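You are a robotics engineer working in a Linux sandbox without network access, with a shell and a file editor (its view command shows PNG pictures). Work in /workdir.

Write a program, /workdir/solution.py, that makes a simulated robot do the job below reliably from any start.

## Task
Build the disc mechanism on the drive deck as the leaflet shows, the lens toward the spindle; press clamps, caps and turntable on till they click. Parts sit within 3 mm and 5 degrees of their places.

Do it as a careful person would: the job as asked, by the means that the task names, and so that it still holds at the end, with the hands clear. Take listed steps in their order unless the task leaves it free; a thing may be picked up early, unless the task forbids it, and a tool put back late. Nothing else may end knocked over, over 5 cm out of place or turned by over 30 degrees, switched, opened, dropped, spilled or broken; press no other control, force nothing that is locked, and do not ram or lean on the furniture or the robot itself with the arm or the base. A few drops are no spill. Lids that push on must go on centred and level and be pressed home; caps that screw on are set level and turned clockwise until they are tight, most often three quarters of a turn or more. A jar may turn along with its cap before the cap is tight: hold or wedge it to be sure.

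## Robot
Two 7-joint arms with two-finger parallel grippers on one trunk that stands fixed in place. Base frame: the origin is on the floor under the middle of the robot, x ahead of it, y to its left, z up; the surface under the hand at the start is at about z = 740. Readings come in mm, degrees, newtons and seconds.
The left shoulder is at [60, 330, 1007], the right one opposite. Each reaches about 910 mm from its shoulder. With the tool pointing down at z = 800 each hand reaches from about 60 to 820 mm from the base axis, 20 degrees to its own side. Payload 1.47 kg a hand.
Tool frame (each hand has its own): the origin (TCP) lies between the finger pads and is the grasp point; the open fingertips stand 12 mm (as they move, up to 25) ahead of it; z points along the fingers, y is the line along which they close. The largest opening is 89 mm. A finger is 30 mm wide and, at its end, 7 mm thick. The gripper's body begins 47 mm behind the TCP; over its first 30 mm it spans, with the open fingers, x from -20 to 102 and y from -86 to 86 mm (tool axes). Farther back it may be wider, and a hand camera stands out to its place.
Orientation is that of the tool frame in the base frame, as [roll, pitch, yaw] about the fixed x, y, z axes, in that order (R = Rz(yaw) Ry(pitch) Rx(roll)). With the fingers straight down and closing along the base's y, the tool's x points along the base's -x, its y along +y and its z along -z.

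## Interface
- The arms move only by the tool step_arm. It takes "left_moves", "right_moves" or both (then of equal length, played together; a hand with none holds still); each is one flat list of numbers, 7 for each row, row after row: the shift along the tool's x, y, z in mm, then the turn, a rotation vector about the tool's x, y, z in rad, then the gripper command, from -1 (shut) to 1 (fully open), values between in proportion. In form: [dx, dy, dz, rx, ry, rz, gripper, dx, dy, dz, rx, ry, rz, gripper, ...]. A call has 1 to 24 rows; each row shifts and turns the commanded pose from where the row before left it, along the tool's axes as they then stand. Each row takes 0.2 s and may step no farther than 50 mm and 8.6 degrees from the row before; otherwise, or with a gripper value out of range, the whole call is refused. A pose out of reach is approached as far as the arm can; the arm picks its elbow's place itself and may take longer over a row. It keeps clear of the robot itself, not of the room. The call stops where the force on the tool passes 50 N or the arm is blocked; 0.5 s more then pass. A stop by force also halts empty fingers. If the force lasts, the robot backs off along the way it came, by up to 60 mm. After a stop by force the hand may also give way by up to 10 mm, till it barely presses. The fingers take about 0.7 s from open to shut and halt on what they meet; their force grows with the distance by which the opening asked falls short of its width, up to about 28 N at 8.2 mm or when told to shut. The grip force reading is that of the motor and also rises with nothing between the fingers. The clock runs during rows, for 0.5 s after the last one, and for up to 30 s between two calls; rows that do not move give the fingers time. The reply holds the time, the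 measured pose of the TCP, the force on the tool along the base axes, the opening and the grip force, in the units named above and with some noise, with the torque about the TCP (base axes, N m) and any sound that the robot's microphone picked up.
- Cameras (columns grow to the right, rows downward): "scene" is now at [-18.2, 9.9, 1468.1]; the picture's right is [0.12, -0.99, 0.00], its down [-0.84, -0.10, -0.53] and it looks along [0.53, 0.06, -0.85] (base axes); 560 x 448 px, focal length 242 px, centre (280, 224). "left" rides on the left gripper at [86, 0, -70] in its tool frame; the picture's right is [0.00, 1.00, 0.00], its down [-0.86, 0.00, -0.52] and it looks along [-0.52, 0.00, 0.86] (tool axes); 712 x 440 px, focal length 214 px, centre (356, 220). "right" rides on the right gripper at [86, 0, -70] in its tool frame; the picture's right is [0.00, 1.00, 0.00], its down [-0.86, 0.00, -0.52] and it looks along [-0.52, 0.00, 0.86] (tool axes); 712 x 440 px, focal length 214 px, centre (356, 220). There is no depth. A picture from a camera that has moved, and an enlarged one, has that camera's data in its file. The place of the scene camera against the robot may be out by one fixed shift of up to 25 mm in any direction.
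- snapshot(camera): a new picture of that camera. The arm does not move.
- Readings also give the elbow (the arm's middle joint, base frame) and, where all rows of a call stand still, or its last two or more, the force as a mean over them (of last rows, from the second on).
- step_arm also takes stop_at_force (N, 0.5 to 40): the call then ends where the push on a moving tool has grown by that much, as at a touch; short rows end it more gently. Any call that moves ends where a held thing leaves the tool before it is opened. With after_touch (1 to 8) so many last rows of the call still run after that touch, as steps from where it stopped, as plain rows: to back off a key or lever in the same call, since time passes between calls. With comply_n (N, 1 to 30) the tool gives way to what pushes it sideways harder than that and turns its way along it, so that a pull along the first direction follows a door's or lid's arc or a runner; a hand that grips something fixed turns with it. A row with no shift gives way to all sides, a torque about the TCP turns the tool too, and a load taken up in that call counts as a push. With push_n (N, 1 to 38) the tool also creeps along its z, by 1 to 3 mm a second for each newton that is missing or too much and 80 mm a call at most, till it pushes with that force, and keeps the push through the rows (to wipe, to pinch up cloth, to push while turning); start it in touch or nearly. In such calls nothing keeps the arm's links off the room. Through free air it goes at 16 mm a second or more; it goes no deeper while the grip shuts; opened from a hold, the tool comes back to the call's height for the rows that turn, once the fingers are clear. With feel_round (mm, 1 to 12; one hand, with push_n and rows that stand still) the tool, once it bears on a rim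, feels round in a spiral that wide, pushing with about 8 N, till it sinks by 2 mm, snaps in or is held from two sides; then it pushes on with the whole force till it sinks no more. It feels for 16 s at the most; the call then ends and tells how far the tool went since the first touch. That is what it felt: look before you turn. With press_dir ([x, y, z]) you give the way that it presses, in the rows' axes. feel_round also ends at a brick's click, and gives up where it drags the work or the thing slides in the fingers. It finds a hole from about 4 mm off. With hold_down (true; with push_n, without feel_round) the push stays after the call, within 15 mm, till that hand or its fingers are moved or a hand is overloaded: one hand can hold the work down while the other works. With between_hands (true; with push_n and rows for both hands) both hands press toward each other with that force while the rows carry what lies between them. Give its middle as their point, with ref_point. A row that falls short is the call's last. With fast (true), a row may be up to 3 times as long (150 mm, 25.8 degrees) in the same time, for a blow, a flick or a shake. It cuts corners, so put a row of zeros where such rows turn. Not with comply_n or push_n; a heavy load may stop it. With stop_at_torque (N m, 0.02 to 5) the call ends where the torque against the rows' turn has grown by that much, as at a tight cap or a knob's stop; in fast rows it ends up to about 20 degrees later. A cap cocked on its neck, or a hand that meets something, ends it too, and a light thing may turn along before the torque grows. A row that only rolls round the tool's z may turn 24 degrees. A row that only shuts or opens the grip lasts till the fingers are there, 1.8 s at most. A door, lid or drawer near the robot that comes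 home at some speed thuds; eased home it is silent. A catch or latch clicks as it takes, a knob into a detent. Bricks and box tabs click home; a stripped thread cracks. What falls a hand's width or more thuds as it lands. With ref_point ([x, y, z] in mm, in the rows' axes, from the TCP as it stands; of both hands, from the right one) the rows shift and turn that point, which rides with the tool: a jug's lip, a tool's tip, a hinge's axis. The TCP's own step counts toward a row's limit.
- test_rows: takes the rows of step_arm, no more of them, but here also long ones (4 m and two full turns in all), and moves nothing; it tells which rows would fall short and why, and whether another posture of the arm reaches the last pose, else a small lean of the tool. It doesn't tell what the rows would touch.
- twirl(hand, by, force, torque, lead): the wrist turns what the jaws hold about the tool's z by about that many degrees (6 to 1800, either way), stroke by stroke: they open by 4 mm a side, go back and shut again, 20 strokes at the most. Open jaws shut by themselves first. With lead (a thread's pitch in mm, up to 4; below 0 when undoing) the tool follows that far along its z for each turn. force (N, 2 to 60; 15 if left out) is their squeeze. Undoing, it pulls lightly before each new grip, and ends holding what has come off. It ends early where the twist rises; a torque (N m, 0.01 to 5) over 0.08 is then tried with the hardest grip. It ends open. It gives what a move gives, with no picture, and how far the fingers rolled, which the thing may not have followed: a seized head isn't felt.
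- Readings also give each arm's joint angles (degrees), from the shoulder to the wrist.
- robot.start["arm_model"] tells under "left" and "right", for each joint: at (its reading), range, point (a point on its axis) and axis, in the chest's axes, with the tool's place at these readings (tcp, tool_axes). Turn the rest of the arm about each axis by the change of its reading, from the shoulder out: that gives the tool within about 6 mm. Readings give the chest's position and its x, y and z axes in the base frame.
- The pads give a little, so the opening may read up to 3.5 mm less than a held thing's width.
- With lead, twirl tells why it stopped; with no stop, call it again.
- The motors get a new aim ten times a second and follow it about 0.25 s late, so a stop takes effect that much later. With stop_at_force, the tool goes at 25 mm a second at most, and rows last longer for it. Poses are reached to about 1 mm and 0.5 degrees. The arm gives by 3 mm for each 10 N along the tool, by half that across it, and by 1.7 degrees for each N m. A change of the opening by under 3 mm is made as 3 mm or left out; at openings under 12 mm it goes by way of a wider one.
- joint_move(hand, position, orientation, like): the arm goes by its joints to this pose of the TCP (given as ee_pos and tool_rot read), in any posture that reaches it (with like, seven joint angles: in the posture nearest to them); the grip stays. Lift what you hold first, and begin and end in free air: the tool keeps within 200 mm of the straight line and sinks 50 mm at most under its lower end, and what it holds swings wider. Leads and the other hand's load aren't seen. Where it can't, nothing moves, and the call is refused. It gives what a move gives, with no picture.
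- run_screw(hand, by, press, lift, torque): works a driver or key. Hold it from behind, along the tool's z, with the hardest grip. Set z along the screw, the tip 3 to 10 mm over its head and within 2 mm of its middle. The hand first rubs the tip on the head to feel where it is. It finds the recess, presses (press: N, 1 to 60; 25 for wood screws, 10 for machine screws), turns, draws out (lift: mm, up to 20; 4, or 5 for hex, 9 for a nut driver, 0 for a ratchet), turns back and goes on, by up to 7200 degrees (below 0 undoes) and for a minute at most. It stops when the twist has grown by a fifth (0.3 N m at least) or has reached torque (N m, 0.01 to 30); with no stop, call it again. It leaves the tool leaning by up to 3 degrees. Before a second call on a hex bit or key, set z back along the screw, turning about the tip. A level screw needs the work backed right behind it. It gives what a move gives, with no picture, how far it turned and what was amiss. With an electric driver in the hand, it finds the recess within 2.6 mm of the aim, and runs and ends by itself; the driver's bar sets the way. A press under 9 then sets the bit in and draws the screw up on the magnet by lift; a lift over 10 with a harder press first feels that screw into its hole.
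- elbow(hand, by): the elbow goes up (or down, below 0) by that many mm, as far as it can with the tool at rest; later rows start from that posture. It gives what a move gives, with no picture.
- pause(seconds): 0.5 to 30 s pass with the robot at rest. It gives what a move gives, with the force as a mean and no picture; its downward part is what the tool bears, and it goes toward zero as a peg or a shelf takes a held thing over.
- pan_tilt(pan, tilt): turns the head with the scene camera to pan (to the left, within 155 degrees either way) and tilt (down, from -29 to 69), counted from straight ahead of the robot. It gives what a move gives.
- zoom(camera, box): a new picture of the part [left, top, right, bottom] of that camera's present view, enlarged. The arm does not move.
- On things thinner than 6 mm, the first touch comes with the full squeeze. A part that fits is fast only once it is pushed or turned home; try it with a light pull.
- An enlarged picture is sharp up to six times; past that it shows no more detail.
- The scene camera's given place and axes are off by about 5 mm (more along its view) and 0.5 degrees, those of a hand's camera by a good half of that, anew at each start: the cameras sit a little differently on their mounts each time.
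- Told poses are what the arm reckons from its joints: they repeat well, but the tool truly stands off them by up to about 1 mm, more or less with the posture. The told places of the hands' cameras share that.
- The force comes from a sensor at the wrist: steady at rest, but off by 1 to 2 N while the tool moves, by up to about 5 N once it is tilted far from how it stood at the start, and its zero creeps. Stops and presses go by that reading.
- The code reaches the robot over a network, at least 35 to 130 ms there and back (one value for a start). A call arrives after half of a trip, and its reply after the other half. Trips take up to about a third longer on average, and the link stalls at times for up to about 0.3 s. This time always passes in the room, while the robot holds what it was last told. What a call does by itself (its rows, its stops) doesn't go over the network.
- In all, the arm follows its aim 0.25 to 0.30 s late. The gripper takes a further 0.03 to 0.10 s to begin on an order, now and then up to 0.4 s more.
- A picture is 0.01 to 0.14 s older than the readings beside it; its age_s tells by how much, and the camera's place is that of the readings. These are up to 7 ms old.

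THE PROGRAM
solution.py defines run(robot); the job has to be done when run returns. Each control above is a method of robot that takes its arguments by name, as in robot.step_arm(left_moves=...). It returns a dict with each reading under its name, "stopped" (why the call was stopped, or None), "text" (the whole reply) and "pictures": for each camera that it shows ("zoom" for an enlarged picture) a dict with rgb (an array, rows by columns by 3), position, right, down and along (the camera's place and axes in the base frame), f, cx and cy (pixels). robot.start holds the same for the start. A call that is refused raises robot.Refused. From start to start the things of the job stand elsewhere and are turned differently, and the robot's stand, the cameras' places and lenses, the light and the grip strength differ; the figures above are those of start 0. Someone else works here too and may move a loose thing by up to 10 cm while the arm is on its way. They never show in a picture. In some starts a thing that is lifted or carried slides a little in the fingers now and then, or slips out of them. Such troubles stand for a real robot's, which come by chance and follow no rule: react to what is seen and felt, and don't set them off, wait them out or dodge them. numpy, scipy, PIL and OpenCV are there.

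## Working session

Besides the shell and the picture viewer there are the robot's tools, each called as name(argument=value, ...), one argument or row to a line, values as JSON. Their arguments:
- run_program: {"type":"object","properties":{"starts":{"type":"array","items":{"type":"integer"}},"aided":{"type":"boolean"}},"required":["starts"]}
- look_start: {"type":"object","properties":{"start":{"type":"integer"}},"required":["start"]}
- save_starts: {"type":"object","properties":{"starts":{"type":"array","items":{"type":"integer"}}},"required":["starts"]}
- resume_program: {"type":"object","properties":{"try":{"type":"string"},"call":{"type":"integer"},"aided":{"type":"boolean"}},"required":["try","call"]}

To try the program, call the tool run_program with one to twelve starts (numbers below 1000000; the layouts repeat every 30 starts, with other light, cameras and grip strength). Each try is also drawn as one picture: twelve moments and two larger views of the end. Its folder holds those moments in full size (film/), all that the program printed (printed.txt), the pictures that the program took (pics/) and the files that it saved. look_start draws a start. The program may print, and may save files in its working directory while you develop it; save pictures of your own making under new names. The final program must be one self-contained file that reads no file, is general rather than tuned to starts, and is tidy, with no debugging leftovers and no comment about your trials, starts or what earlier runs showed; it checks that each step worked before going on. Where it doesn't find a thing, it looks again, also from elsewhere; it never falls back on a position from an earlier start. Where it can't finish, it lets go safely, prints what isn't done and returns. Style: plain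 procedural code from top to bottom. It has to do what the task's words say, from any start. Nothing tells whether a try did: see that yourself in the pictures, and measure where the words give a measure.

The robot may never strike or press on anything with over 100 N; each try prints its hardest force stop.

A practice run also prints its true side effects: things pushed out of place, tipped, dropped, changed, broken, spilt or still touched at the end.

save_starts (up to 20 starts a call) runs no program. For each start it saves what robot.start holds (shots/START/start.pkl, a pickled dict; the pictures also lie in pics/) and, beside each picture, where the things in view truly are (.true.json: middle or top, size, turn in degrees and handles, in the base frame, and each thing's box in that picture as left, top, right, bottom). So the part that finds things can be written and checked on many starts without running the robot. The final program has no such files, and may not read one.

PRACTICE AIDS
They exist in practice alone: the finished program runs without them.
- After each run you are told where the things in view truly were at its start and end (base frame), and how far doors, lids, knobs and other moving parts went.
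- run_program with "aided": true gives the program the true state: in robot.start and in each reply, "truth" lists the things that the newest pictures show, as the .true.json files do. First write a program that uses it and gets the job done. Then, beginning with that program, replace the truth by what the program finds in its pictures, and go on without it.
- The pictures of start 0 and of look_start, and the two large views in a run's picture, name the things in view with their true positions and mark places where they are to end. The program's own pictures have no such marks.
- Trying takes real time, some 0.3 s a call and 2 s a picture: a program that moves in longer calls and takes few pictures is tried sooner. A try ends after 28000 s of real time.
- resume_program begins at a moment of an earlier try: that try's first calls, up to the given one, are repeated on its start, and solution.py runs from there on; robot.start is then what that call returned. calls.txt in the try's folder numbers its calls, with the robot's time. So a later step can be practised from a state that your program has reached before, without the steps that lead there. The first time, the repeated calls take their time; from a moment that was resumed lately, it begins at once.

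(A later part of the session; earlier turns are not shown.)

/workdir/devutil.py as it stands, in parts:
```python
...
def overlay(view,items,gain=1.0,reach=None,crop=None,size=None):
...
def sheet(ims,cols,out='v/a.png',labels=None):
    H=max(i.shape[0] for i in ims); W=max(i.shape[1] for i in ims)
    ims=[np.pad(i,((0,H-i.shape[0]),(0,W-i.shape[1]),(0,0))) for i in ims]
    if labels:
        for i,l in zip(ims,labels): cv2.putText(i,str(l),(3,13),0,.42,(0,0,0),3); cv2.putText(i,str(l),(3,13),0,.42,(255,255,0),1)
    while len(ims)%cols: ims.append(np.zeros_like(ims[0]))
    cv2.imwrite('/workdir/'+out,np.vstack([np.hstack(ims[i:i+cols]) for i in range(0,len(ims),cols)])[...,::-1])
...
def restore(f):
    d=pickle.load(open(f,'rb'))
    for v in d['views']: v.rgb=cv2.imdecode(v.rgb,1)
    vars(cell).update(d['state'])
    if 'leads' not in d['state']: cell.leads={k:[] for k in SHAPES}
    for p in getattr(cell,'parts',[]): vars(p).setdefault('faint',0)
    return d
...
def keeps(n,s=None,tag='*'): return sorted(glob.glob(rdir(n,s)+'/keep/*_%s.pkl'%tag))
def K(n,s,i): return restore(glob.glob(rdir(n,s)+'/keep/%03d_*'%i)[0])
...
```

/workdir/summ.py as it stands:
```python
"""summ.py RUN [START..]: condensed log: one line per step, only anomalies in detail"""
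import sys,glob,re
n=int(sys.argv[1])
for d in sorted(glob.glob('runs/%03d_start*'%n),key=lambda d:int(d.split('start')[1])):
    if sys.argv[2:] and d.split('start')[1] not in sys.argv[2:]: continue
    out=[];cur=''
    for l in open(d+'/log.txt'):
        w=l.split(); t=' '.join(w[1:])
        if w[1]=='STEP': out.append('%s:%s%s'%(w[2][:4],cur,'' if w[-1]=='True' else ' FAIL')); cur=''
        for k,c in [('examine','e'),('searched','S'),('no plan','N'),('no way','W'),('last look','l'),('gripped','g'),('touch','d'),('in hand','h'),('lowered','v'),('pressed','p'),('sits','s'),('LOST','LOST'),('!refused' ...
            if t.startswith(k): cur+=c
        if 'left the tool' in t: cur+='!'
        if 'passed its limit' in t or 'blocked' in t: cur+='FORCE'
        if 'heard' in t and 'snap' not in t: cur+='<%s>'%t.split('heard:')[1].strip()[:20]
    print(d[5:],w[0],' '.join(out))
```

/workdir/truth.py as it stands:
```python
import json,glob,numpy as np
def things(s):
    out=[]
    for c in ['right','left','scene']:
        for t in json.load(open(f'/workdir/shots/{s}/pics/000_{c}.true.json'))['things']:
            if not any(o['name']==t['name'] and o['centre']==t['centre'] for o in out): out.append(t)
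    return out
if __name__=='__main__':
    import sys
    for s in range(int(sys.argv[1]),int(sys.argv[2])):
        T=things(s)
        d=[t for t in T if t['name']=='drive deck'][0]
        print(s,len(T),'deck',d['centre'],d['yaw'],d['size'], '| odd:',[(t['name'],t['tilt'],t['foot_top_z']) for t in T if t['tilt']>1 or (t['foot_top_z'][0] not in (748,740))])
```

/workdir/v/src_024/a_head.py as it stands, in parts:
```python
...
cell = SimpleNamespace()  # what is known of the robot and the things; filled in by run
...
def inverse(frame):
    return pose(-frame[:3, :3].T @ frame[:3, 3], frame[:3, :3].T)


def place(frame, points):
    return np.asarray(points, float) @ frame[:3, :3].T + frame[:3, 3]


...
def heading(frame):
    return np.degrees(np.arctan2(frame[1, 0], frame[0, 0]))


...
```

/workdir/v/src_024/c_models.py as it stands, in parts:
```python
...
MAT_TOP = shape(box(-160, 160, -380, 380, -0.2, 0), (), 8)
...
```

run_program(
  starts=[13,14,15,17,18,32,31,33,35,39],
)

```text
start 13: the program ran to its end; ended at 882 s after 749 calls; force stops 0; side effects: none; picture: runs/024_start13/film.png
truly, at the start (base frame, mm): drive deck middle [545.0, -86.0, 777.0], turned 157.0 degrees; silver spindle motor middle [420.0, -281.0, 760.0], turned 169.0 degrees; gold gear motor middle [450.0, -337.0, 759.0], turned -50.0 degrees; gold gear motor middle [427.0, -237.0, 759.0], turned 103.0 degrees; large cream gear middle [596.0, 42.0, 755.0], turned 142.0 degrees; white gear middle [599.0, 179.0, 755.0], turned 69.0 degrees; orange gear middle [392.0, 193.0, 752.0], turned -163.0 degrees; small blue gear middle [477.0, 272.0, 755.0], turned -164.0 degrees; steel guide rail middle [357.0, -471.0, 750.0], turned 119.0 degrees; steel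 guide rail middle [547.0, -356.0, 750.0], turned 105.0 degrees; laser pickup middle [366.0, -210.0, 757.0], turned -126.0 degrees; red gear cap middle [447.0, 337.0, 746.0], turned 48.0 degrees; red gear cap middle [554.0, 132.0, 754.0], turned -112.0 degrees; green rail clamp middle [262.0, -403.0, 752.0], turned 136.0 degrees; green rail clamp middle [303.0, -157.0, 749.0], turned 165.0 degrees; black turntable middle [673.0, 168.0, 755.0], turned 125.0 degrees
truly, at the end (base frame, mm): drive deck middle [545.0, -86.0, 777.0], turned 157.0 degrees; silver spindle motor middle [547.0, -76.0, 780.0], turned 132.0 degrees; gold gear motor middle [451.0, -87.0, 779.0], turned -28.0 degrees; gold gear motor middle [644.0, -80.0, 779.0], turned 65.0 degrees; large cream gear middle [609.0, -121.0, 791.0], turned 134.0 degrees; white gear middle [473.0, -97.0, 791.0], turned 45.0 degrees; orange gear middle [623.0, -79.0, 791.0], turned 118.0 degrees; small blue gear middle [569.0, -130.0, 791.0], turned -143.0 degrees; steel guide rail middle [498.0, -33.0, 780.0], turned 157.0 degrees; laser pickup middle [491.0, -51.0, 783.0], turned 157.0 degrees; red gear cap middle [473.0, -97.0, 805.0], turned 12.0 degrees; red gear cap middle [609.0, -121.0, 805.0], turned -135.0 degrees; green rail clamp middle [522.0, -65.0, 789.0], turned -23.0 degrees; green rail clamp middle [459.0, -38.0, 789.0], turned 157.0 degrees; black turntable middle [547.0, -76.0, 791.0], turned 103.0 degrees
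The mechanism is built.

start 14: the program ran to its end; ended at 960 s after 782 calls; force stops 0; side effects: none; picture: runs/024_start14/film.png
truly, at the start (base frame, mm): drive deck middle [493.0, 68.0, 777.0], turned 168.0 degrees; silver spindle motor middle [543.0, -211.0, 760.0], turned -131.0 degrees; gold gear motor middle [609.0, -441.0, 755.0], turned 160.0 degrees; gold gear motor middle [443.0, -215.0, 759.0], turned -163.0 degrees; large cream gear middle [538.0, 350.0, 752.0], turned 42.0 degrees; white gear middle [391.0, 301.0, 755.0], turned -113.0 degrees; orange gear middle [648.0, 250.0, 755.0], turned 139.0 degrees; small blue gear middle [373.0, 205.0, 753.0], turned -154.0 degrees; steel guide rail middle [581.0, -328.0, 750.0], turned 100.0 degrees; steel guide rail middle [636.0, -235.0, 750.0], turned -115.0 degrees; laser pickup middle [507.0, -401.0, 757.0], turned 112.0 degrees; red gear cap middle [415.0, 251.0, 754.0], turned 89.0 degrees; red gear cap middle [605.0, 216.0, 754.0], turned 180.0 degrees; green rail clamp middle [546.0, -266.0, 752.0], turned 19.0 degrees; green rail clamp middle [419.0, -336.0, 752.0], turned 139.0 degrees; black turntable middle [429.0, 198.0, 755.0], turned 24.0 degrees
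truly, at the end (base frame, mm): drive deck middle [494.0, 68.0, 777.0], turned 168.0 degrees; silver spindle motor middle [494.0, 78.0, 780.0], turned -147.0 degrees; gold gear motor middle [590.0, 93.0, 779.0], turned 37.0 degrees; gold gear motor middle [400.0, 49.0, 779.0], turned -39.0 degrees; large cream gear middle [563.0, 46.0, 791.0], turned -1.0 degrees; white gear middle [425.0, 44.0, 791.0], turned -141.0 degrees; orange gear middle [569.0, 90.0, 791.0], turned 157.0 degrees; small blue gear middle [524.0, 30.0, 791.0], turned 145.0 degrees; steel guide rail middle [438.0, 111.0, 780.0], turned 167.0 degrees; steel guide rail middle [429.0, 72.0, 780.0], turned -12.0 degrees; laser pickup middle [433.0, 92.0, 783.0], turned 168.0 degrees; red gear cap middle [563.0, 46.0, 805.0], turned 58.0 degrees; red gear cap middle [425.0, 44.0, 805.0], turned 154.0 degrees; green rail clamp middle [400.0, 99.0, 789.0], turned 168.0 degrees; green rail clamp middle [467.0, 84.0, 789.0], turned 168.0 degrees; black turntable middle [494.0, 78.0, 791.0], turned 9.0 degrees
The mechanism is built.

start 15: the program ran to its end; ended at 1006 s after 796 calls; force stops 0; side effects: none; picture: runs/024_start15/film.png
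truly, at the start (base frame, mm): drive deck middle [583.0, -28.0, 777.0], turned 16.0 degrees; silver spindle motor middle [316.0, 67.0, 756.0], turned -1.0 degrees; gold gear motor middle [627.0, -348.0, 755.0], turned 14.0 degrees; gold gear motor middle [564.0, -243.0, 759.0], turned 47.0 degrees; large cream gear middle [418.0, -87.0, 755.0], turned 63.0 degrees; white gear middle [292.0, 299.0, 755.0], turned 14.0 degrees; orange gear middle [384.0, 441.0, 747.0], turned -82.0 degrees; small blue gear middle [496.0, 231.0, 755.0], turned 5.0 degrees; steel guide rail middle [620.0, -178.0, 750.0], turned 165.0 degrees; steel guide rail middle [722.0, -245.0, 750.0], turned -104.0 degrees; laser pickup middle [636.0, -279.0, 757.0], turned -168.0 degrees; red gear cap middle [471.0, 351.0, 754.0], turned -170.0 degrees; red gear cap middle [490.0, 399.0, 754.0], turned -63.0 degrees; green rail clamp middle [490.0, -220.0, 752.0], turned 69.0 degrees; green rail clamp middle [431.0, -266.0, 752.0], turned -108.0 degrees; black turntable middle [316.0, 184.0, 755.0], turned -160.0 degrees
truly, at the end (base frame, mm): drive deck middle [583.0, -28.0, 777.0], turned 16.0 degrees; silver spindle motor middle [587.0, -37.0, 780.0], turned 138.0 degrees; gold gear motor middle [657.0, 32.0, 779.0], turned 105.0 degrees; gold gear motor middle [511.0, -95.0, 779.0], turned 63.0 degrees; large cream gear middle [512.0, -41.0, 791.0], turned 63.0 degrees; white gear middle [632.0, 25.0, 791.0], turned -34.0 degrees; orange gear middle [528.0, -83.0, 791.0], turned -66.0 degrees; small blue gear middle [538.0, -8.0, 791.0], turned 6.0 degrees; steel guide rail middle [653.0, -39.0, 780.0], turned -164.0 degrees; steel guide rail middle [642.0, -1.0, 780.0], turned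 16.0 degrees; laser pickup middle [648.0, -20.0, 783.0], turned 16.0 degrees; red gear cap middle [633.0, 25.0, 805.0], turned 161.0 degrees; red gear cap middle [512.0, -41.0, 805.0], turned -123.0 degrees; green rail clamp middle [680.0, -11.0, 789.0], turned 15.0 degrees; green rail clamp middle [615.0, -30.0, 789.0], turned 15.0 degrees; black turntable middle [587.0, -37.0, 791.0], turned -135.0 degrees
The mechanism is built.

start 17: the program ran to its end; ended at 901 s after 732 calls; force stops 0; side effects: none; picture: runs/024_start17/film.png
truly, at the start (base frame, mm): drive deck middle [584.0, -41.0, 777.0], turned -168.0 degrees; silver spindle motor middle [489.0, -228.0, 760.0], turned 34.0 degrees; gold gear motor middle [463.0, -324.0, 759.0], turned 61.0 degrees; gold gear motor middle [584.0, -291.0, 759.0], turned -164.0 degrees; large cream gear middle [578.0, 160.0, 755.0], turned -171.0 degrees; white gear middle [436.0, 312.0, 755.0], turned -115.0 degrees; orange gear middle [433.0, 238.0, 755.0], turned 61.0 degrees; small blue gear middle [587.0, 395.0, 747.0], turned -3.0 degrees; steel guide rail middle [638.0, -210.0, 756.0], turned -72.0 degrees; steel guide rail middle [696.0, -307.0, 750.0], turned -153.0 degrees; laser pickup middle [558.0, -216.0, 757.0], turned -172.0 degrees; red gear cap middle [588.0, 259.0, 754.0], turned 107.0 degrees; red gear cap middle [552.0, 266.0, 754.0], turned -158.0 degrees; green rail clamp middle [466.0, -420.0, 752.0], turned 138.0 degrees; green rail clamp middle [436.0, -171.0, 752.0], turned 170.0 degrees; black turntable middle [657.0, 286.0, 755.0], turned -45.0 degrees
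truly, at the end (base frame, mm): drive deck middle [584.0, -42.0, 777.0], turned -168.0 degrees; silver spindle motor middle [580.0, -32.0, 780.0], turned 30.0 degrees; gold gear motor middle [661.0, 21.0, 779.0], turned 86.0 degrees; gold gear motor middle [508.0, -97.0, 779.0], turned 178.0 degrees; large cream gear middle [656.0, -33.0, 791.0], turned 170.0 degrees; white gear middle [531.0, -92.0, 791.0], turned -118.0 degrees; orange gear middle [644.0, 10.0, 791.0], turned 102.0 degrees; small blue gear middle [628.0, -64.0, 791.0], turned 22.0 degrees; steel guide rail middle [515.0, -26.0, 780.0], turned -168.0 degrees; steel guide rail middle [524.0, -64.0, 780.0], turned 12.0 degrees; laser pickup middle [519.0, -45.0, 783.0], turned -167.0 degrees; red gear cap middle [656.0, -33.0, 805.0], turned 88.0 degrees; red gear cap middle [532.0, -92.0, 805.0], turned 154.0 degrees; green rail clamp middle [486.0, -52.0, 789.0], turned 12.0 degrees; green rail clamp middle [553.0, -38.0, 789.0], turned 12.0 degrees; black turntable middle [580.0, -32.0, 791.0], turned -56.0 degrees
The mechanism is built.

start 18: the program ran to its end; ended at 847 s after 727 calls; force stops 0; side effects: none; picture: runs/024_start18/film.png
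truly, at the start (base frame, mm): drive deck middle [569.0, -58.0, 777.0], turned 79.0 degrees; silver spindle motor middle [462.0, -352.0, 760.0], turned -153.0 degrees; gold gear motor middle [468.0, -438.0, 752.0], turned 167.0 degrees; gold gear motor middle [409.0, -329.0, 759.0], turned 26.0 degrees; large cream gear middle [677.0, 122.0, 755.0], turned -99.0 degrees; white gear middle [568.0, 129.0, 755.0], turned 85.0 degrees; orange gear middle [496.0, 238.0, 755.0], turned -73.0 degrees; small blue gear middle [542.0, 378.0, 747.0], turned -25.0 degrees; steel guide rail middle [596.0, -372.0, 750.0], turned -68.0 degrees; steel guide rail middle [714.0, -235.0, 750.0], turned -126.0 degrees; laser pickup middle [520.0, -436.0, 756.0], turned 12.0 degrees; red gear cap middle [787.0, 211.0, 754.0], turned -119.0 degrees; red gear cap middle [524.0, 330.0, 754.0], turned 78.0 degrees; green rail clamp middle [652.0, -186.0, 752.0], turned 179.0 degrees; green rail clamp middle [549.0, -348.0, 752.0], turned 170.0 degrees; black turntable middle [632.0, 190.0, 755.0], turned -114.0 degrees
truly, at the end (base frame, mm): drive deck middle [569.0, -58.0, 777.0], turned 79.0 degrees; silver spindle motor middle [579.0, -58.0, 780.0], turned -72.0 degrees; gold gear motor middle [549.0, 34.0, 779.0], turned 58.0 degrees; gold gear motor middle [598.0, -153.0, 779.0], turned 106.0 degrees; large cream gear middle [549.0, -127.0, 791.0], turned -120.0 degrees; white gear middle [544.0, 10.0, 791.0], turned 18.0 degrees; orange gear middle [594.0, -132.0, 791.0], turned -129.0 degrees; small blue gear middle [532.0, -89.0, 791.0], turned -80.0 degrees; steel guide rail middle [571.0, 7.0, 780.0], turned -101.0 degrees; steel guide rail middle [611.0, 0.0, 780.0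], turned -101.0 degrees; laser pickup middle [591.0, 4.0, 783.0], turned 79.0 degrees; red gear cap middle [549.0, -127.0, 805.0], turned -145.0 degrees; red gear cap middle [544.0, 10.0, 805.0], turned 37.0 degrees; green rail clamp middle [585.0, -30.0, 789.0], turned -100.0 degrees; green rail clamp middle [598.0, 37.0, 789.0], turned -100.0 degrees; black turntable middle [579.0, -58.0, 791.0], turned 174.0 degrees
The mechanism is built.

start 32: the program ran to its end; ended at 920 s after 718 calls; force stops 0; side effects: none; picture: runs/024_start32/film.png
truly, at the start (base frame, mm): drive deck middle [577.0, 49.0, 777.0], turned 100.0 degrees; silver spindle motor middle [501.0, -205.0, 760.0], turned -129.0 degrees; gold gear motor middle [489.0, -380.0, 755.0], turned 143.0 degrees; gold gear motor middle [453.0, -254.0, 759.0], turned 21.0 degrees; large cream gear middle [463.0, 199.0, 755.0], turned 155.0 degrees; white gear middle [312.0, 36.0, 753.0], turned -161.0 degrees; orange gear middle [338.0, 370.0, 755.0], turned -142.0 degrees; small blue gear middle [311.0, 265.0, 755.0], turned -152.0 degrees; steel guide rail middle [526.0, -140.0, 750.0], turned 46.0 degrees; steel guide rail middle [655.0, -258.0, 750.0], turned 78.0 degrees; laser pickup middle [406.0, -189.0, 757.0], turned -70.0 degrees; red gear cap middle [502.0, 373.0, 754.0], turned -144.0 degrees; red gear cap middle [322.0, 184.0, 754.0], turned 156.0 degrees; green rail clamp middle [431.0, -326.0, 752.0], turned -98.0 degrees; green rail clamp middle [572.0, -295.0, 752.0], turned -6.0 degrees; black turntable middle [431.0, 397.0, 753.0], turned 51.0 degrees
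truly, at the end (base frame, mm): drive deck middle [577.0, 49.0, 777.0], turned 100.0 degrees; silver spindle motor middle [586.0, 53.0, 780.0], turned -43.0 degrees; gold gear motor middle [525.0, 128.0, 779.0], turned -93.0 degrees; gold gear motor middle [637.0, -30.0, 779.0], turned 31.0 degrees; large cream gear middle [583.0, -23.0, 791.0], turned 120.0 degrees; white gear middle [529.0, 103.0, 791.0], turned -136.0 degrees; orange gear middle [626.0, -12.0, 791.0], turned 137.0 degrees; small blue gear middle [553.0, 6.0, 791.0], turned -173.0 degrees; steel guide rail middle [557.0, 110.0, 780.0], turned 100.0 degrees; steel guide rail middle [596.0, 117.0, 780.0], turned 100.0 degrees; laser pickup middle [577.0, 113.0, 783.0], turned 100.0 degrees; red gear cap middle [529.0, 103.0, 805.0], turned -165.0 degrees; red gear cap middle [583.0, -23.0, 805.0], turned 155.0 degrees; green rail clamp middle [570.0, 147.0, 789.0], turned -80.0 degrees; green rail clamp middle [582.0, 80.0, 789.0], turned 100.0 degrees; black turntable middle [586.0, 53.0, 791.0], turned -99.0 degrees
The mechanism is built.

start 31: the program ran to its end; ended at 931 s after 756 calls; force stops 0; side effects: none; picture: runs/024_start31/film.png
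truly, at the start (base frame, mm): drive deck middle [535.0, 37.0, 777.0], turned -11.0 degrees; silver spindle motor middle [459.0, -156.0, 760.0], turned 27.0 degrees; gold gear motor middle [695.0, -318.0, 759.0], turned -9.0 degrees; gold gear motor middle [577.0, -192.0, 759.0], turned 148.0 degrees; large cream gear middle [397.0, 427.0, 747.0], turned -155.0 degrees; white gear middle [435.0, 225.0, 755.0], turned -36.0 degrees; orange gear middle [355.0, 291.0, 755.0], turned 111.0 degrees; small blue gear middle [480.0, 455.0, 747.0], turned 159.0 degrees; steel guide rail middle [638.0, -385.0, 747.0], turned -99.0 degrees; steel guide rail middle [755.0, -226.0, 750.0], turned 28.0 degrees; laser pickup middle [522.0, -265.0, 757.0], turned 43.0 degrees; red gear cap middle [368.0, 233.0, 754.0], turned 154.0 degrees; red gear cap middle [543.0, 191.0, 754.0], turned -21.0 degrees; green rail clamp middle [541.0, -345.0, 752.0], turned -36.0 degrees; green rail clamp middle [620.0, -132.0, 752.0], turned 148.0 degrees; black turntable middle [594.0, 338.0, 755.0], turned 2.0 degrees
truly, at the end (base frame, mm): drive deck middle [534.0, 38.0, 777.0], turned -12.0 degrees; silver spindle motor middle [534.0, 28.0, 780.0], turned -17.0 degrees; gold gear motor middle [627.0, 58.0, 779.0], turned -51.0 degrees; gold gear motor middle [439.0, 12.0, 779.0], turned 173.0 degrees; large cream gear middle [465.0, 59.0, 791.0], turned 149.0 degrees; white gear middle [602.0, 63.0, 791.0], turned -48.0 degrees; orange gear middle [460.0, 15.0, 791.0], turned 115.0 degrees; small blue gear middle [503.0, 76.0, 791.0], turned 163.0 degrees; steel guide rail middle [591.0, -4.0, 780.0], turned 168.0 degrees; steel guide rail middle [599.0, 35.0, 780.0], turned 168.0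 degrees; laser pickup middle [595.0, 15.0, 783.0], turned -12.0 degrees; red gear cap middle [603.0, 63.0, 805.0], turned 142.0 degrees; red gear cap middle [465.0, 59.0, 805.0], turned -37.0 degrees; green rail clamp middle [562.0, 22.0, 789.0], turned -11.0 degrees; green rail clamp middle [628.0, 9.0, 789.0], turned 169.0 degrees; black turntable middle [534.0, 28.0, 791.0], turned -25.0 degrees
The mechanism is built.

start 33: the program ran to its end; ended at 1129 s after 903 calls; force stops 1, the hardest at 73 N; side effects: none; picture: runs/024_start33/film.png
truly, at the start (base frame, mm): drive deck middle [490.0, 187.0, 777.0], turned 5.0 degrees; silver spindle motor middle [483.0, -6.0, 760.0], turned -140.0 degrees; gold gear motor middle [558.0, 31.0, 759.0], turned 17.0 degrees; gold gear motor middle [382.0, -197.0, 755.0], turned -37.0 degrees; large cream gear middle [288.0, 554.0, 747.0], turned -53.0 degrees; white gear middle [468.0, 447.0, 755.0], turned -165.0 degrees; orange gear middle [346.0, 453.0, 755.0], turned -165.0 degrees; small blue gear middle [400.0, 481.0, 755.0], turned 80.0 degrees; steel guide rail middle [540.0, -239.0, 750.0], turned -18.0 degrees; steel guide rail middle [600.0, 1.0, 750.0], turned 98.0 degrees; laser pickup middle [459.0, 41.0, 757.0], turned -76.0 degrees; red gear cap middle [413.0, 424.0, 754.0], turned 161.0 degrees; red gear cap middle [281.0, 281.0, 746.0], turned 141.0 degrees; green rail clamp middle [427.0, -128.0, 752.0], turned 176.0 degrees; green rail clamp middle [406.0, 2.0, 752.0], turned 20.0 degrees; black turntable middle [391.0, 374.0, 755.0], turned 41.0 degrees
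truly, at the end (base frame, mm): drive deck middle [490.0, 186.0, 777.0], turned 5.0 degrees; silver spindle motor middle [493.0, 177.0, 780.0], turned -91.0 degrees; gold gear motor middle [407.0, 134.0, 779.0], turned 52.0 degrees; gold gear motor middle [573.0, 232.0, 779.0], turned 76.0 degrees; large cream gear middle [418.0, 187.0, 791.0], turned -94.0 degrees; white gear middle [548.0, 230.0, 791.0], turned 170.0 degrees; orange gear middle [425.0, 143.0, 791.0], turned 132.0 degrees; small blue gear middle [450.0, 214.0, 791.0], turned 85.0 degrees; steel guide rail middle [553.0, 202.0, 780.0], turned -175.0 degrees; steel guide rail middle [556.0, 162.0, 780.0], turned 5.0 degrees; laser pickup middle [555.0, 183.0, 783.0], turned 5.0 degrees; red gear cap middle [418.0, 187.0, 805.0], turned 122.0 degrees; red gear cap middle [549.0, 230.0, 805.0], turned -176.0 degrees; green rail clamp middle [589.0, 185.0, 789.0], turned -175.0 degrees; green rail clamp middle [521.0, 179.0, 789.0], turned -175.0 degrees; black turntable middle [493.0, 177.0, 791.0], turned 14.0 degrees
The mechanism is built.

start 35: the program ran to its end; ended at 1120 s after 807 calls; force stops 0; side effects: none; picture: runs/024_start35/film.png
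truly, at the start (base frame, mm): drive deck middle [611.0, -72.0, 777.0], turned -94.0 degrees; silver spindle motor middle [494.0, -454.0, 756.0], turned 176.0 degrees; gold gear motor middle [434.0, -362.0, 759.0], turned 103.0 degrees; gold gear motor middle [595.0, -403.0, 759.0], turned 132.0 degrees; large cream gear middle [560.0, 194.0, 755.0], turned -68.0 degrees; white gear middle [489.0, 305.0, 755.0], turned 88.0 degrees; orange gear middle [481.0, -147.0, 755.0], turned -172.0 degrees; small blue gear middle [692.0, 269.0, 755.0], turned -169.0 degrees; steel guide rail middle [541.0, -444.0, 750.0], turned 86.0 degrees; steel guide rail middle [668.0, -382.0, 750.0], turned -128.0 degrees; laser pickup middle [450.0, -302.0, 757.0], turned 151.0 degrees; red gear cap middle [607.0, 120.0, 754.0], turned -45.0 degrees; red gear cap middle [585.0, 281.0, 754.0], turned 171.0 degrees; green rail clamp middle [571.0, -255.0, 752.0], turned 0.0 degrees; green rail clamp middle [389.0, -280.0, 744.0], turned -173.0 degrees; black turntable middle [571.0, 380.0, 747.0], turned 12.0 degrees
truly, at the end (base frame, mm): drive deck middle [611.0, -72.0, 777.0], turned -94.0 degrees; silver spindle motor middle [601.0, -73.0, 780.0], turned -21.0 degrees; gold gear motor middle [573.0, 19.0, 779.0], turned 174.0 degrees; gold gear motor middle [643.0, -162.0, 779.0], turned -157.0 degrees; large cream gear middle [623.0, -1.0, 791.0], turned -87.0 degrees; white gear middle [645.0, -137.0, 791.0], turned 68.0 degrees; orange gear middle [579.0, -1.0, 791.0], turned 170.0 degrees; small blue gear middle [645.0, -36.0, 791.0], turned 142.0 degrees; steel guide rail middle [576.0, -134.0, 780.0], turned 86.0 degrees; steel guide rail middle [616.0, -136.0, 780.0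], turned -94.0 degrees; laser pickup middle [597.0, -135.0, 783.0], turned -94.0 degrees; red gear cap middle [623.0, -1.0, 805.0], turned -63.0 degrees; red gear cap middle [644.0, -137.0, 805.0], turned 136.0 degrees; green rail clamp middle [594.0, -169.0, 789.0], turned -94.0 degrees; green rail clamp middle [599.0, -101.0, 789.0], turned 86.0 degrees; black turntable middle [601.0, -73.0, 791.0], turned -66.0 degrees
The mechanism is built.

start 39: the program ran to its end; ended at 937 s after 730 calls; force stops 0; side effects: none; picture: runs/024_start39/film.png
truly, at the start (base frame, mm): drive deck middle [512.0, 1.0, 777.0], turned 1.0 degrees; silver spindle motor middle [430.0, -283.0, 760.0], turned 28.0 degrees; gold gear motor middle [408.0, -372.0, 759.0], turned 81.0 degrees; gold gear motor middle [287.0, -333.0, 759.0], turned -18.0 degrees; large cream gear middle [552.0, 149.0, 755.0], turned -99.0 degrees; white gear middle [399.0, 278.0, 755.0], turned -93.0 degrees; orange gear middle [553.0, 371.0, 747.0], turned 95.0 degrees; small blue gear middle [464.0, 192.0, 755.0], turned 77.0 degrees; steel guide rail middle [312.0, -112.0, 750.0], turned -35.0 degrees; steel guide rail middle [533.0, -287.0, 750.0], turned -96.0 degrees; laser pickup middle [471.0, -407.0, 757.0], turned -59.0 degrees; red gear cap middle [599.0, 306.0, 754.0], turned -114.0 degrees; red gear cap middle [434.0, 331.0, 754.0], turned 74.0 degrees; green rail clamp middle [472.0, -248.0, 752.0], turned 67.0 degrees; green rail clamp middle [336.0, -187.0, 752.0], turned 107.0 degrees; black turntable middle [598.0, 257.0, 755.0], turned -15.0 degrees
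truly, at the end (base frame, mm): drive deck middle [512.0, 0.0, 777.0], turned 1.0 degrees; silver spindle motor middle [514.0, -9.0, 780.0], turned 34.0 degrees; gold gear motor middle [598.0, 40.0, 779.0], turned 51.0 degrees; gold gear motor middle [425.0, -46.0, 779.0], turned 174.0 degrees; large cream gear middle [440.0, 6.0, 791.0], turned -95.0 degrees; white gear middle [573.0, 40.0, 791.0], turned -91.0 degrees; orange gear middle [444.0, -39.0, 791.0], turned 112.0 degrees; small blue gear middle [473.0, 31.0, 791.0], turned 123.0 degrees; steel guide rail middle [576.0, 12.0, 780.0], turned 1.0 degrees; steel guide rail middle [577.0, -28.0, 780.0], turned 1.0 degrees; laser pickup middle [577.0, -8.0, 783.0], turned 1.0 degrees; red gear cap middle [573.0, 40.0, 805.0], turned -143.0 degrees; red gear cap middle [440.0, 6.0, 805.0], turned 30.0 degrees; green rail clamp middle [610.0, -7.0, 789.0], turned 1.0 degrees; green rail clamp middle [542.0, -9.0, 789.0], turned 1.0 degrees; black turntable middle [514.0, -9.0, 791.0], turned -14.0 degrees
The mechanism is built.
```

```bash
cd /workdir
python3 summ.py 24 | sed 's/\b[a-z]*:elghvs\b/./g'; grep -n -B12 -A6 'limit' runs/024_start33/log.txt | cut -c1-260
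```

```text
024_start13 1478/c747/k107 . . . rail:eelgv rail:eelgv clam:elgdelgRdelghvp clam:elgRRRRdelgdelghvp . . . . . cap:elghvpp cap:elghvp turn:elghvp
024_start14 1545/c780/k115 gear:eleeSelghvs . . rail:elgv rail:elghv clam:elgdelghvp clam:elgdelgRdelghvp . . . . . cap:elghvp cap:elghvpp turn:elghvpp
024_start15 1593/c794/k112 . . spin:Selghvs rail:elgv rail:elgv clam:elgdelghvp clam:elgRdelghvp pick:elg!WLOSTeeSelghvs . . . . cap:elghvpp cap:elghvpp turn:elghvpp
024_start17 1491/c730/k110 . . . rail:elgv rail:eelghvelghv clam:elgdelghvp clam:elgdelghvp . . . . . cap:elghv cap:elghvpp turn:elghvpp
024_start18 1375/c725/k105 . gear:elgRdelghvs . rail:eelgv rail:eelgv clam:elgdelghvp clam:elgdelghvp . . . . . cap:elghvpp cap:elghvp turn:elghvpp
024_start31 1459/c754/k110 gear:eleeSelghvs . . rail:elgv rail:elg!WLOSTelghv clam:elgRRdelghvp clam:elgdelghvp . . . . . cap:elghvp cap:elghvpp turn:elghvpp
024_start32 1531/c716/k107 . gear:eelghvs . rail:elgv rail:eelgv clam:elgdelgdelghvp clam:eelgdelghvp . . oran:elghvhvs . . cap:elghvp cap:elghvp turn:elghvpp
024_start33 1685/c901/k129 . . . rail:eelgdelgv rail:elgv clam:elgRdelghvp clam:elgdelghvp . crea:eleeSelghvs oran:elg!WLOSTeeSelghvhvs . . cap:elghvpp cap:elFORCEgelgSelg!<thud>WLOSTelghvpp turn:elghvpp
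024_start35 1790/c805/k118 . . spin:eeSelghvs rail:elgv rail:eelgv clam:eelgdeelgdelghvp clam:eelgdelgRdelghvp . . . . . cap:elghvp cap:elghvpp turn:elghvpp
024_start39 1446/c728/k107 gear:elg!WLOSTelgdelghvs . . rail:elgv rail:elgv clam:elgRdelghvp clam:elgRdelghvp . . . . . cap:elghvp cap:elghvp turn:elghvpp
292-1263/c689/k105 pressing [0.30 0.00 -0.40 | -0.04 -0.09 -0.00] [-4.80 1.20 13.30]
293-1266/c690/k105 pressing [0.20 0.00 -0.50 | -0.08 -0.18 -0.00] [-5.20 2.30 17.20]
294-1269/c691/k105 pressing [0.40 -0.20 -0.60 | -0.08 -0.18 -0.00] [-6.70 3.10 21.20]
295-1272/c692/k105   !call 692 step_arm None heard: snap
296-1272/c692/k105 pressing [0.20 0.10 -1.40 | -0.17 -0.36 0.00] [-6.30 2.90 23.30]
297-1272/c692/k105 pressed 44 835.00 [-6.30 2.90 23.30] True
298-1276/c694/k105 STEP cap True
299-1306/c700/k107 examine cap 6.09 0.59 0.82 pose([281.17 280.83 740.26] z[-0.00 -0.00 1.00] h-0.0) [-0.17 0.04 0.26 | 0.24 -0.22 -0.00] 0
300-1311/c700/k107 plan left 13.51 25 True pose([277.74 281.70 775.50] z[-0.17 0.04 -0.98] h-15.0)
301-1319/c705/k107 last look 0.81 [-0.07 -0.28 -0.00 | 0.01 -0.01 -0.00]
302-1323/c709/k108   !call 709 step_arm stopped in row 4 (left hand): touch 
303-1323/c709/k108 down [-0.27 0.78 -0.19 | 0.23 -0.27 -0.05] [0.00 0.20 1.50]
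304:1325/c710/k108   !call 710 step_arm stopped in row 1 (left hand): the force on the tool passed its limit at 73 N (the readings are from after the stop) 
305-1325/c710/k108 gripped 11.90 0.10 [1.10 -0.50 4.80] [1.93 0.28 2.61 | 0.01 -0.73 -0.03]
306-1347/c722/k109 examine cap 6.32 0.73 0.79 pose([279.78 280.56 740.02] z[0.00 0.01 1.00] h0.0) [0.41 0.05 0.02 | -0.38 0.22 0.00] 0
307-1351/c722/k109 plan right 14.22 25 True pose([280.72 283.99 775.49] z[0.04 0.17 -0.98] h75.0)
308-1358/c727/k109 last look 0.86 [0.32 -0.24 0.00 | -0.03 -0.01 -0.00]
309-1362/c732/k110 down [1.06 0.35 0.51 | -0.07 0.12 0.02] [0.30 0.20 0.10]
310-1363/c733/k110 gripped 0.00 22.10 [-0.10 0.20 3.50] [0.76 0.65 2.51 | 0.03 0.10 0.02]
```

View /workdir/runs/024_start13/film.png

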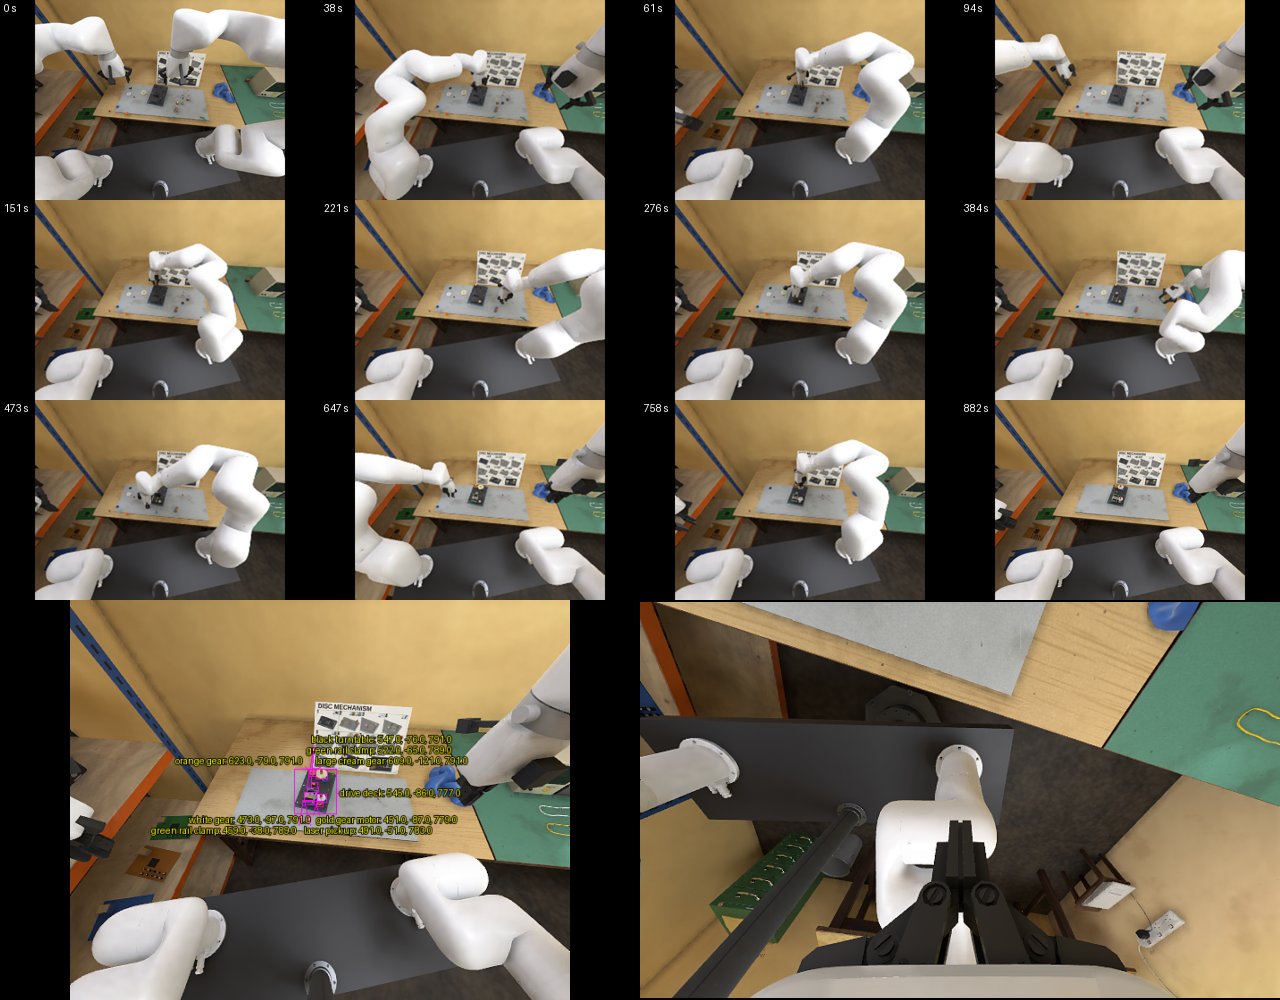

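```bash
cd /workdir && export OMP_NUM_THREADS=1 OPENBLAS_NUM_THREADS=1 && sed -n 310,335p runs/024_start33/log.txt | cut -c1-220; cat > /tmp/v3.py <<'EOF'
import sys; sys.path.insert(0,'/workdir')
from devutil import *
ims=[];lab=[]
d=restore(keeps(24,13,'deck')[-1]); ims.append(d['views'][1].rgb); lab.append('13 last deck')
for i in (107,108,110):
    d=K(24,33,i)
    for v in d['views'][:1]: ims.append(overlay(v,[(MAT_TOP,cell.mat)])); lab.append('33 %d %s'%(i,d['tag']))
print(place(inverse(cell.mat),[281,281,740]),heading(cell.mat))
sheet(ims,2,labels=lab)
EOF
python3 /tmp/v3.py; grep -n -B3 -A3 'limit' runs/019_start3/log.txt runs/019_start8/log.txt | cut -c1-220
```

```text
1363/c733/k110 gripped 0.00 22.10 [-0.10 0.20 3.50] [0.76 0.65 2.51 | 0.03 0.10 0.02]
1393/c750/k112 lead -0.29 pose([419.84 196.85 812.48] z[0.26 -0.97 0.00] h-75.0)
1421/c771/k118 candidate cap 4.42 pose([280.51 281.81 740.00] z[0.00 0.00 1.00] h0.0) False
1421/c771/k118 candidate cap -4.19 pose([308.41 346.89 748.00] z[0.00 0.00 1.00] h0.0) False
1421/c771/k118 searched cap pose([280.51 281.81 740.00] z[0.00 0.00 1.00] h0.0)
1441/c777/k119 examine cap 6.14 0.61 0.82 pose([281.40 281.87 740.05] z[-0.00 -0.00 1.00] h0.0) [0.06 0.06 0.05 | 0.23 -0.18 0.00] 0
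1446/c777/k119 plan left 15.29 25 True pose([278.01 280.91 775.50] z[-0.17 -0.04 -0.98] h15.0)
1454/c782/k119 last look 0.80 [-0.30 -0.05 -0.00 | 0.02 -0.02 0.00]
1456/c784/k120 down [0.29 -0.06 -0.09 | -0.07 -0.12 -0.18] [-0.30 0.40 2.20]
1458/c785/k120 gripped 13.00 28.10 [-0.30 0.20 0.10] [0.29 -0.06 0.01 | -0.07 -0.12 -0.18]
1462/c787/k120   !call 787 step_arm stopped in row 2 (left hand): the held thing left the tool heard: thud
1462/c787/k120 no way to the seat
1462/c787/k120 LOST pose([277.40 281.50 859.50] z[-0.17 -0.04 -0.98] h14.9)
1483/c792/k120 candidate cap 6.67 pose([286.27 308.95 748.00] z[0.00 0.00 1.00] h0.0) False
1483/c792/k120 candidate cap 0.01 pose([360.40 316.99 759.95] z[0.00 -0.00 -1.00] h0.0) False
1483/c792/k120 candidate cap 0.01 pose([359.28 343.26 748.00] z[0.00 0.00 1.00] h0.0) False
1483/c792/k120 candidate cap -3.58 pose([277.05 329.87 748.00] z[0.00 0.00 1.00] h0.0) False
1483/c792/k120 candidate cap -3.65 pose([258.10 366.49 740.00] z[0.00 0.00 1.00] h0.0) False
1483/c792/k120 candidate cap -3.85 pose([266.99 386.57 748.00] z[0.00 0.00 1.00] h0.0) False
1496/c798/k121 examine cap 6.97 0.76 0.88 pose([286.26 309.31 748.46] z[-0.00 -0.00 1.00] h-0.0) [-0.01 0.36 0.46 | 0.13 -0.16 -0.00] 0
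1500/c798/k121 plan left 12.29 25 True pose([283.79 311.78 777.40] z[-0.12 0.12 -0.98] h-45.0)
1506/c802/k121 last look 0.91 [0.07 -0.25 -0.00 | 0.01 0.01 0.00]
1510/c807/k122 down [-0.46 0.77 0.70 | 0.14 0.14 -0.30] [-0.20 0.10 0.00]
1511/c808/k122 gripped 13.00 28.10 [0.00 0.30 0.00] [-0.56 0.67 0.80 | 0.21 0.07 -0.02]
1521/c814/k122 in hand [0.91 0.91] [-0.62 0.04 0.14 | 0.00 0.19 -0.00]
1522/c816/k123 deck 0.61 [-0.23 0.29 -0.47 | -0.11 -0.13 -0.04]
[-166.75986839  184.31432265   -7.98294806] 12.201412675676664
runs/019_start3/log.txt-244-1068/c680/k109 plan left 15.02 25 True pose([276.97 285.31 775.50] z[-0.17 0.04 -0.98] h-15.0)
runs/019_start3/log.txt-245-1075/c685/k109 last look 0.84 [-0.05 0.06 -0.00 | 0.03 -0.01 -0.00]
runs/019_start3/log.txt-246-1078/c690/k110 down [-0.22 0.63 -0.10 | 0.16 -0.15 0.27] [-0.60 -0.20 0.10]
runs/019_start3/log.txt:247:1079/c691/k110   !call 691 step_arm stopped in row 1 (left hand): the force on the tool passed its limit at 50 N (the readings are from after the stop) 
runs/019_start3/log.txt-248-1079/c691/k110 gripped 12.00 0.00 [-0.60 -0.60 4.40]
runs/019_start3/log.txt-249-1094/c700/k111 examine cap 6.30 0.86 0.77 pose([279.18 286.23 740.33] z[0.00 -0.00 1.00] h-0.0) [-0.28 0.10 0.33 | 0.19 0.02 -0.00] 0
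runs/019_start3/log.txt-250-1097/c700/k111 plan left 16.86 25 True pose([276.72 288.69 775.50] z[-0.12 0.12 -0.98] h-45.0)
--
runs/019_start8/log.txt-111-513/c268/k36 in hand [0.71 0.71] [0.34 -0.00 0.00 | -0.00 -0.45 0.00]
runs/019_start8/log.txt-112-517/c270/k37 deck 0.56 [-0.40 0.61 -0.25 | 0.01 -0.11 0.04]
runs/019_start8/log.txt-113-522/c272/k38 lowered [0.39 0.57 0.94 | 0.12 -0.10 0.07] [-0.80 -1.60 3.90]
runs/019_start8/log.txt:114:540/c273/k38   !call 273 step_arm stopped in row 5 (right hand): the force on the tool passed its limit at 57 N (the readings are from after the stop) the right tool went since the first touch
runs/019_start8/log.txt-115-540/c273/k38 pressed 12 806.30 [-1.40 -0.50 4.50] False
runs/019_start8/log.txt-116-542/c274/k38 felt [-0.01 0.67 3.54 | 0.11 -0.30 -0.03]
runs/019_start8/log.txt-117-545/c276/k38 LOST pose([430.80 204.00 817.00] z[0.01 0.01 -1.00] h85.3)
```

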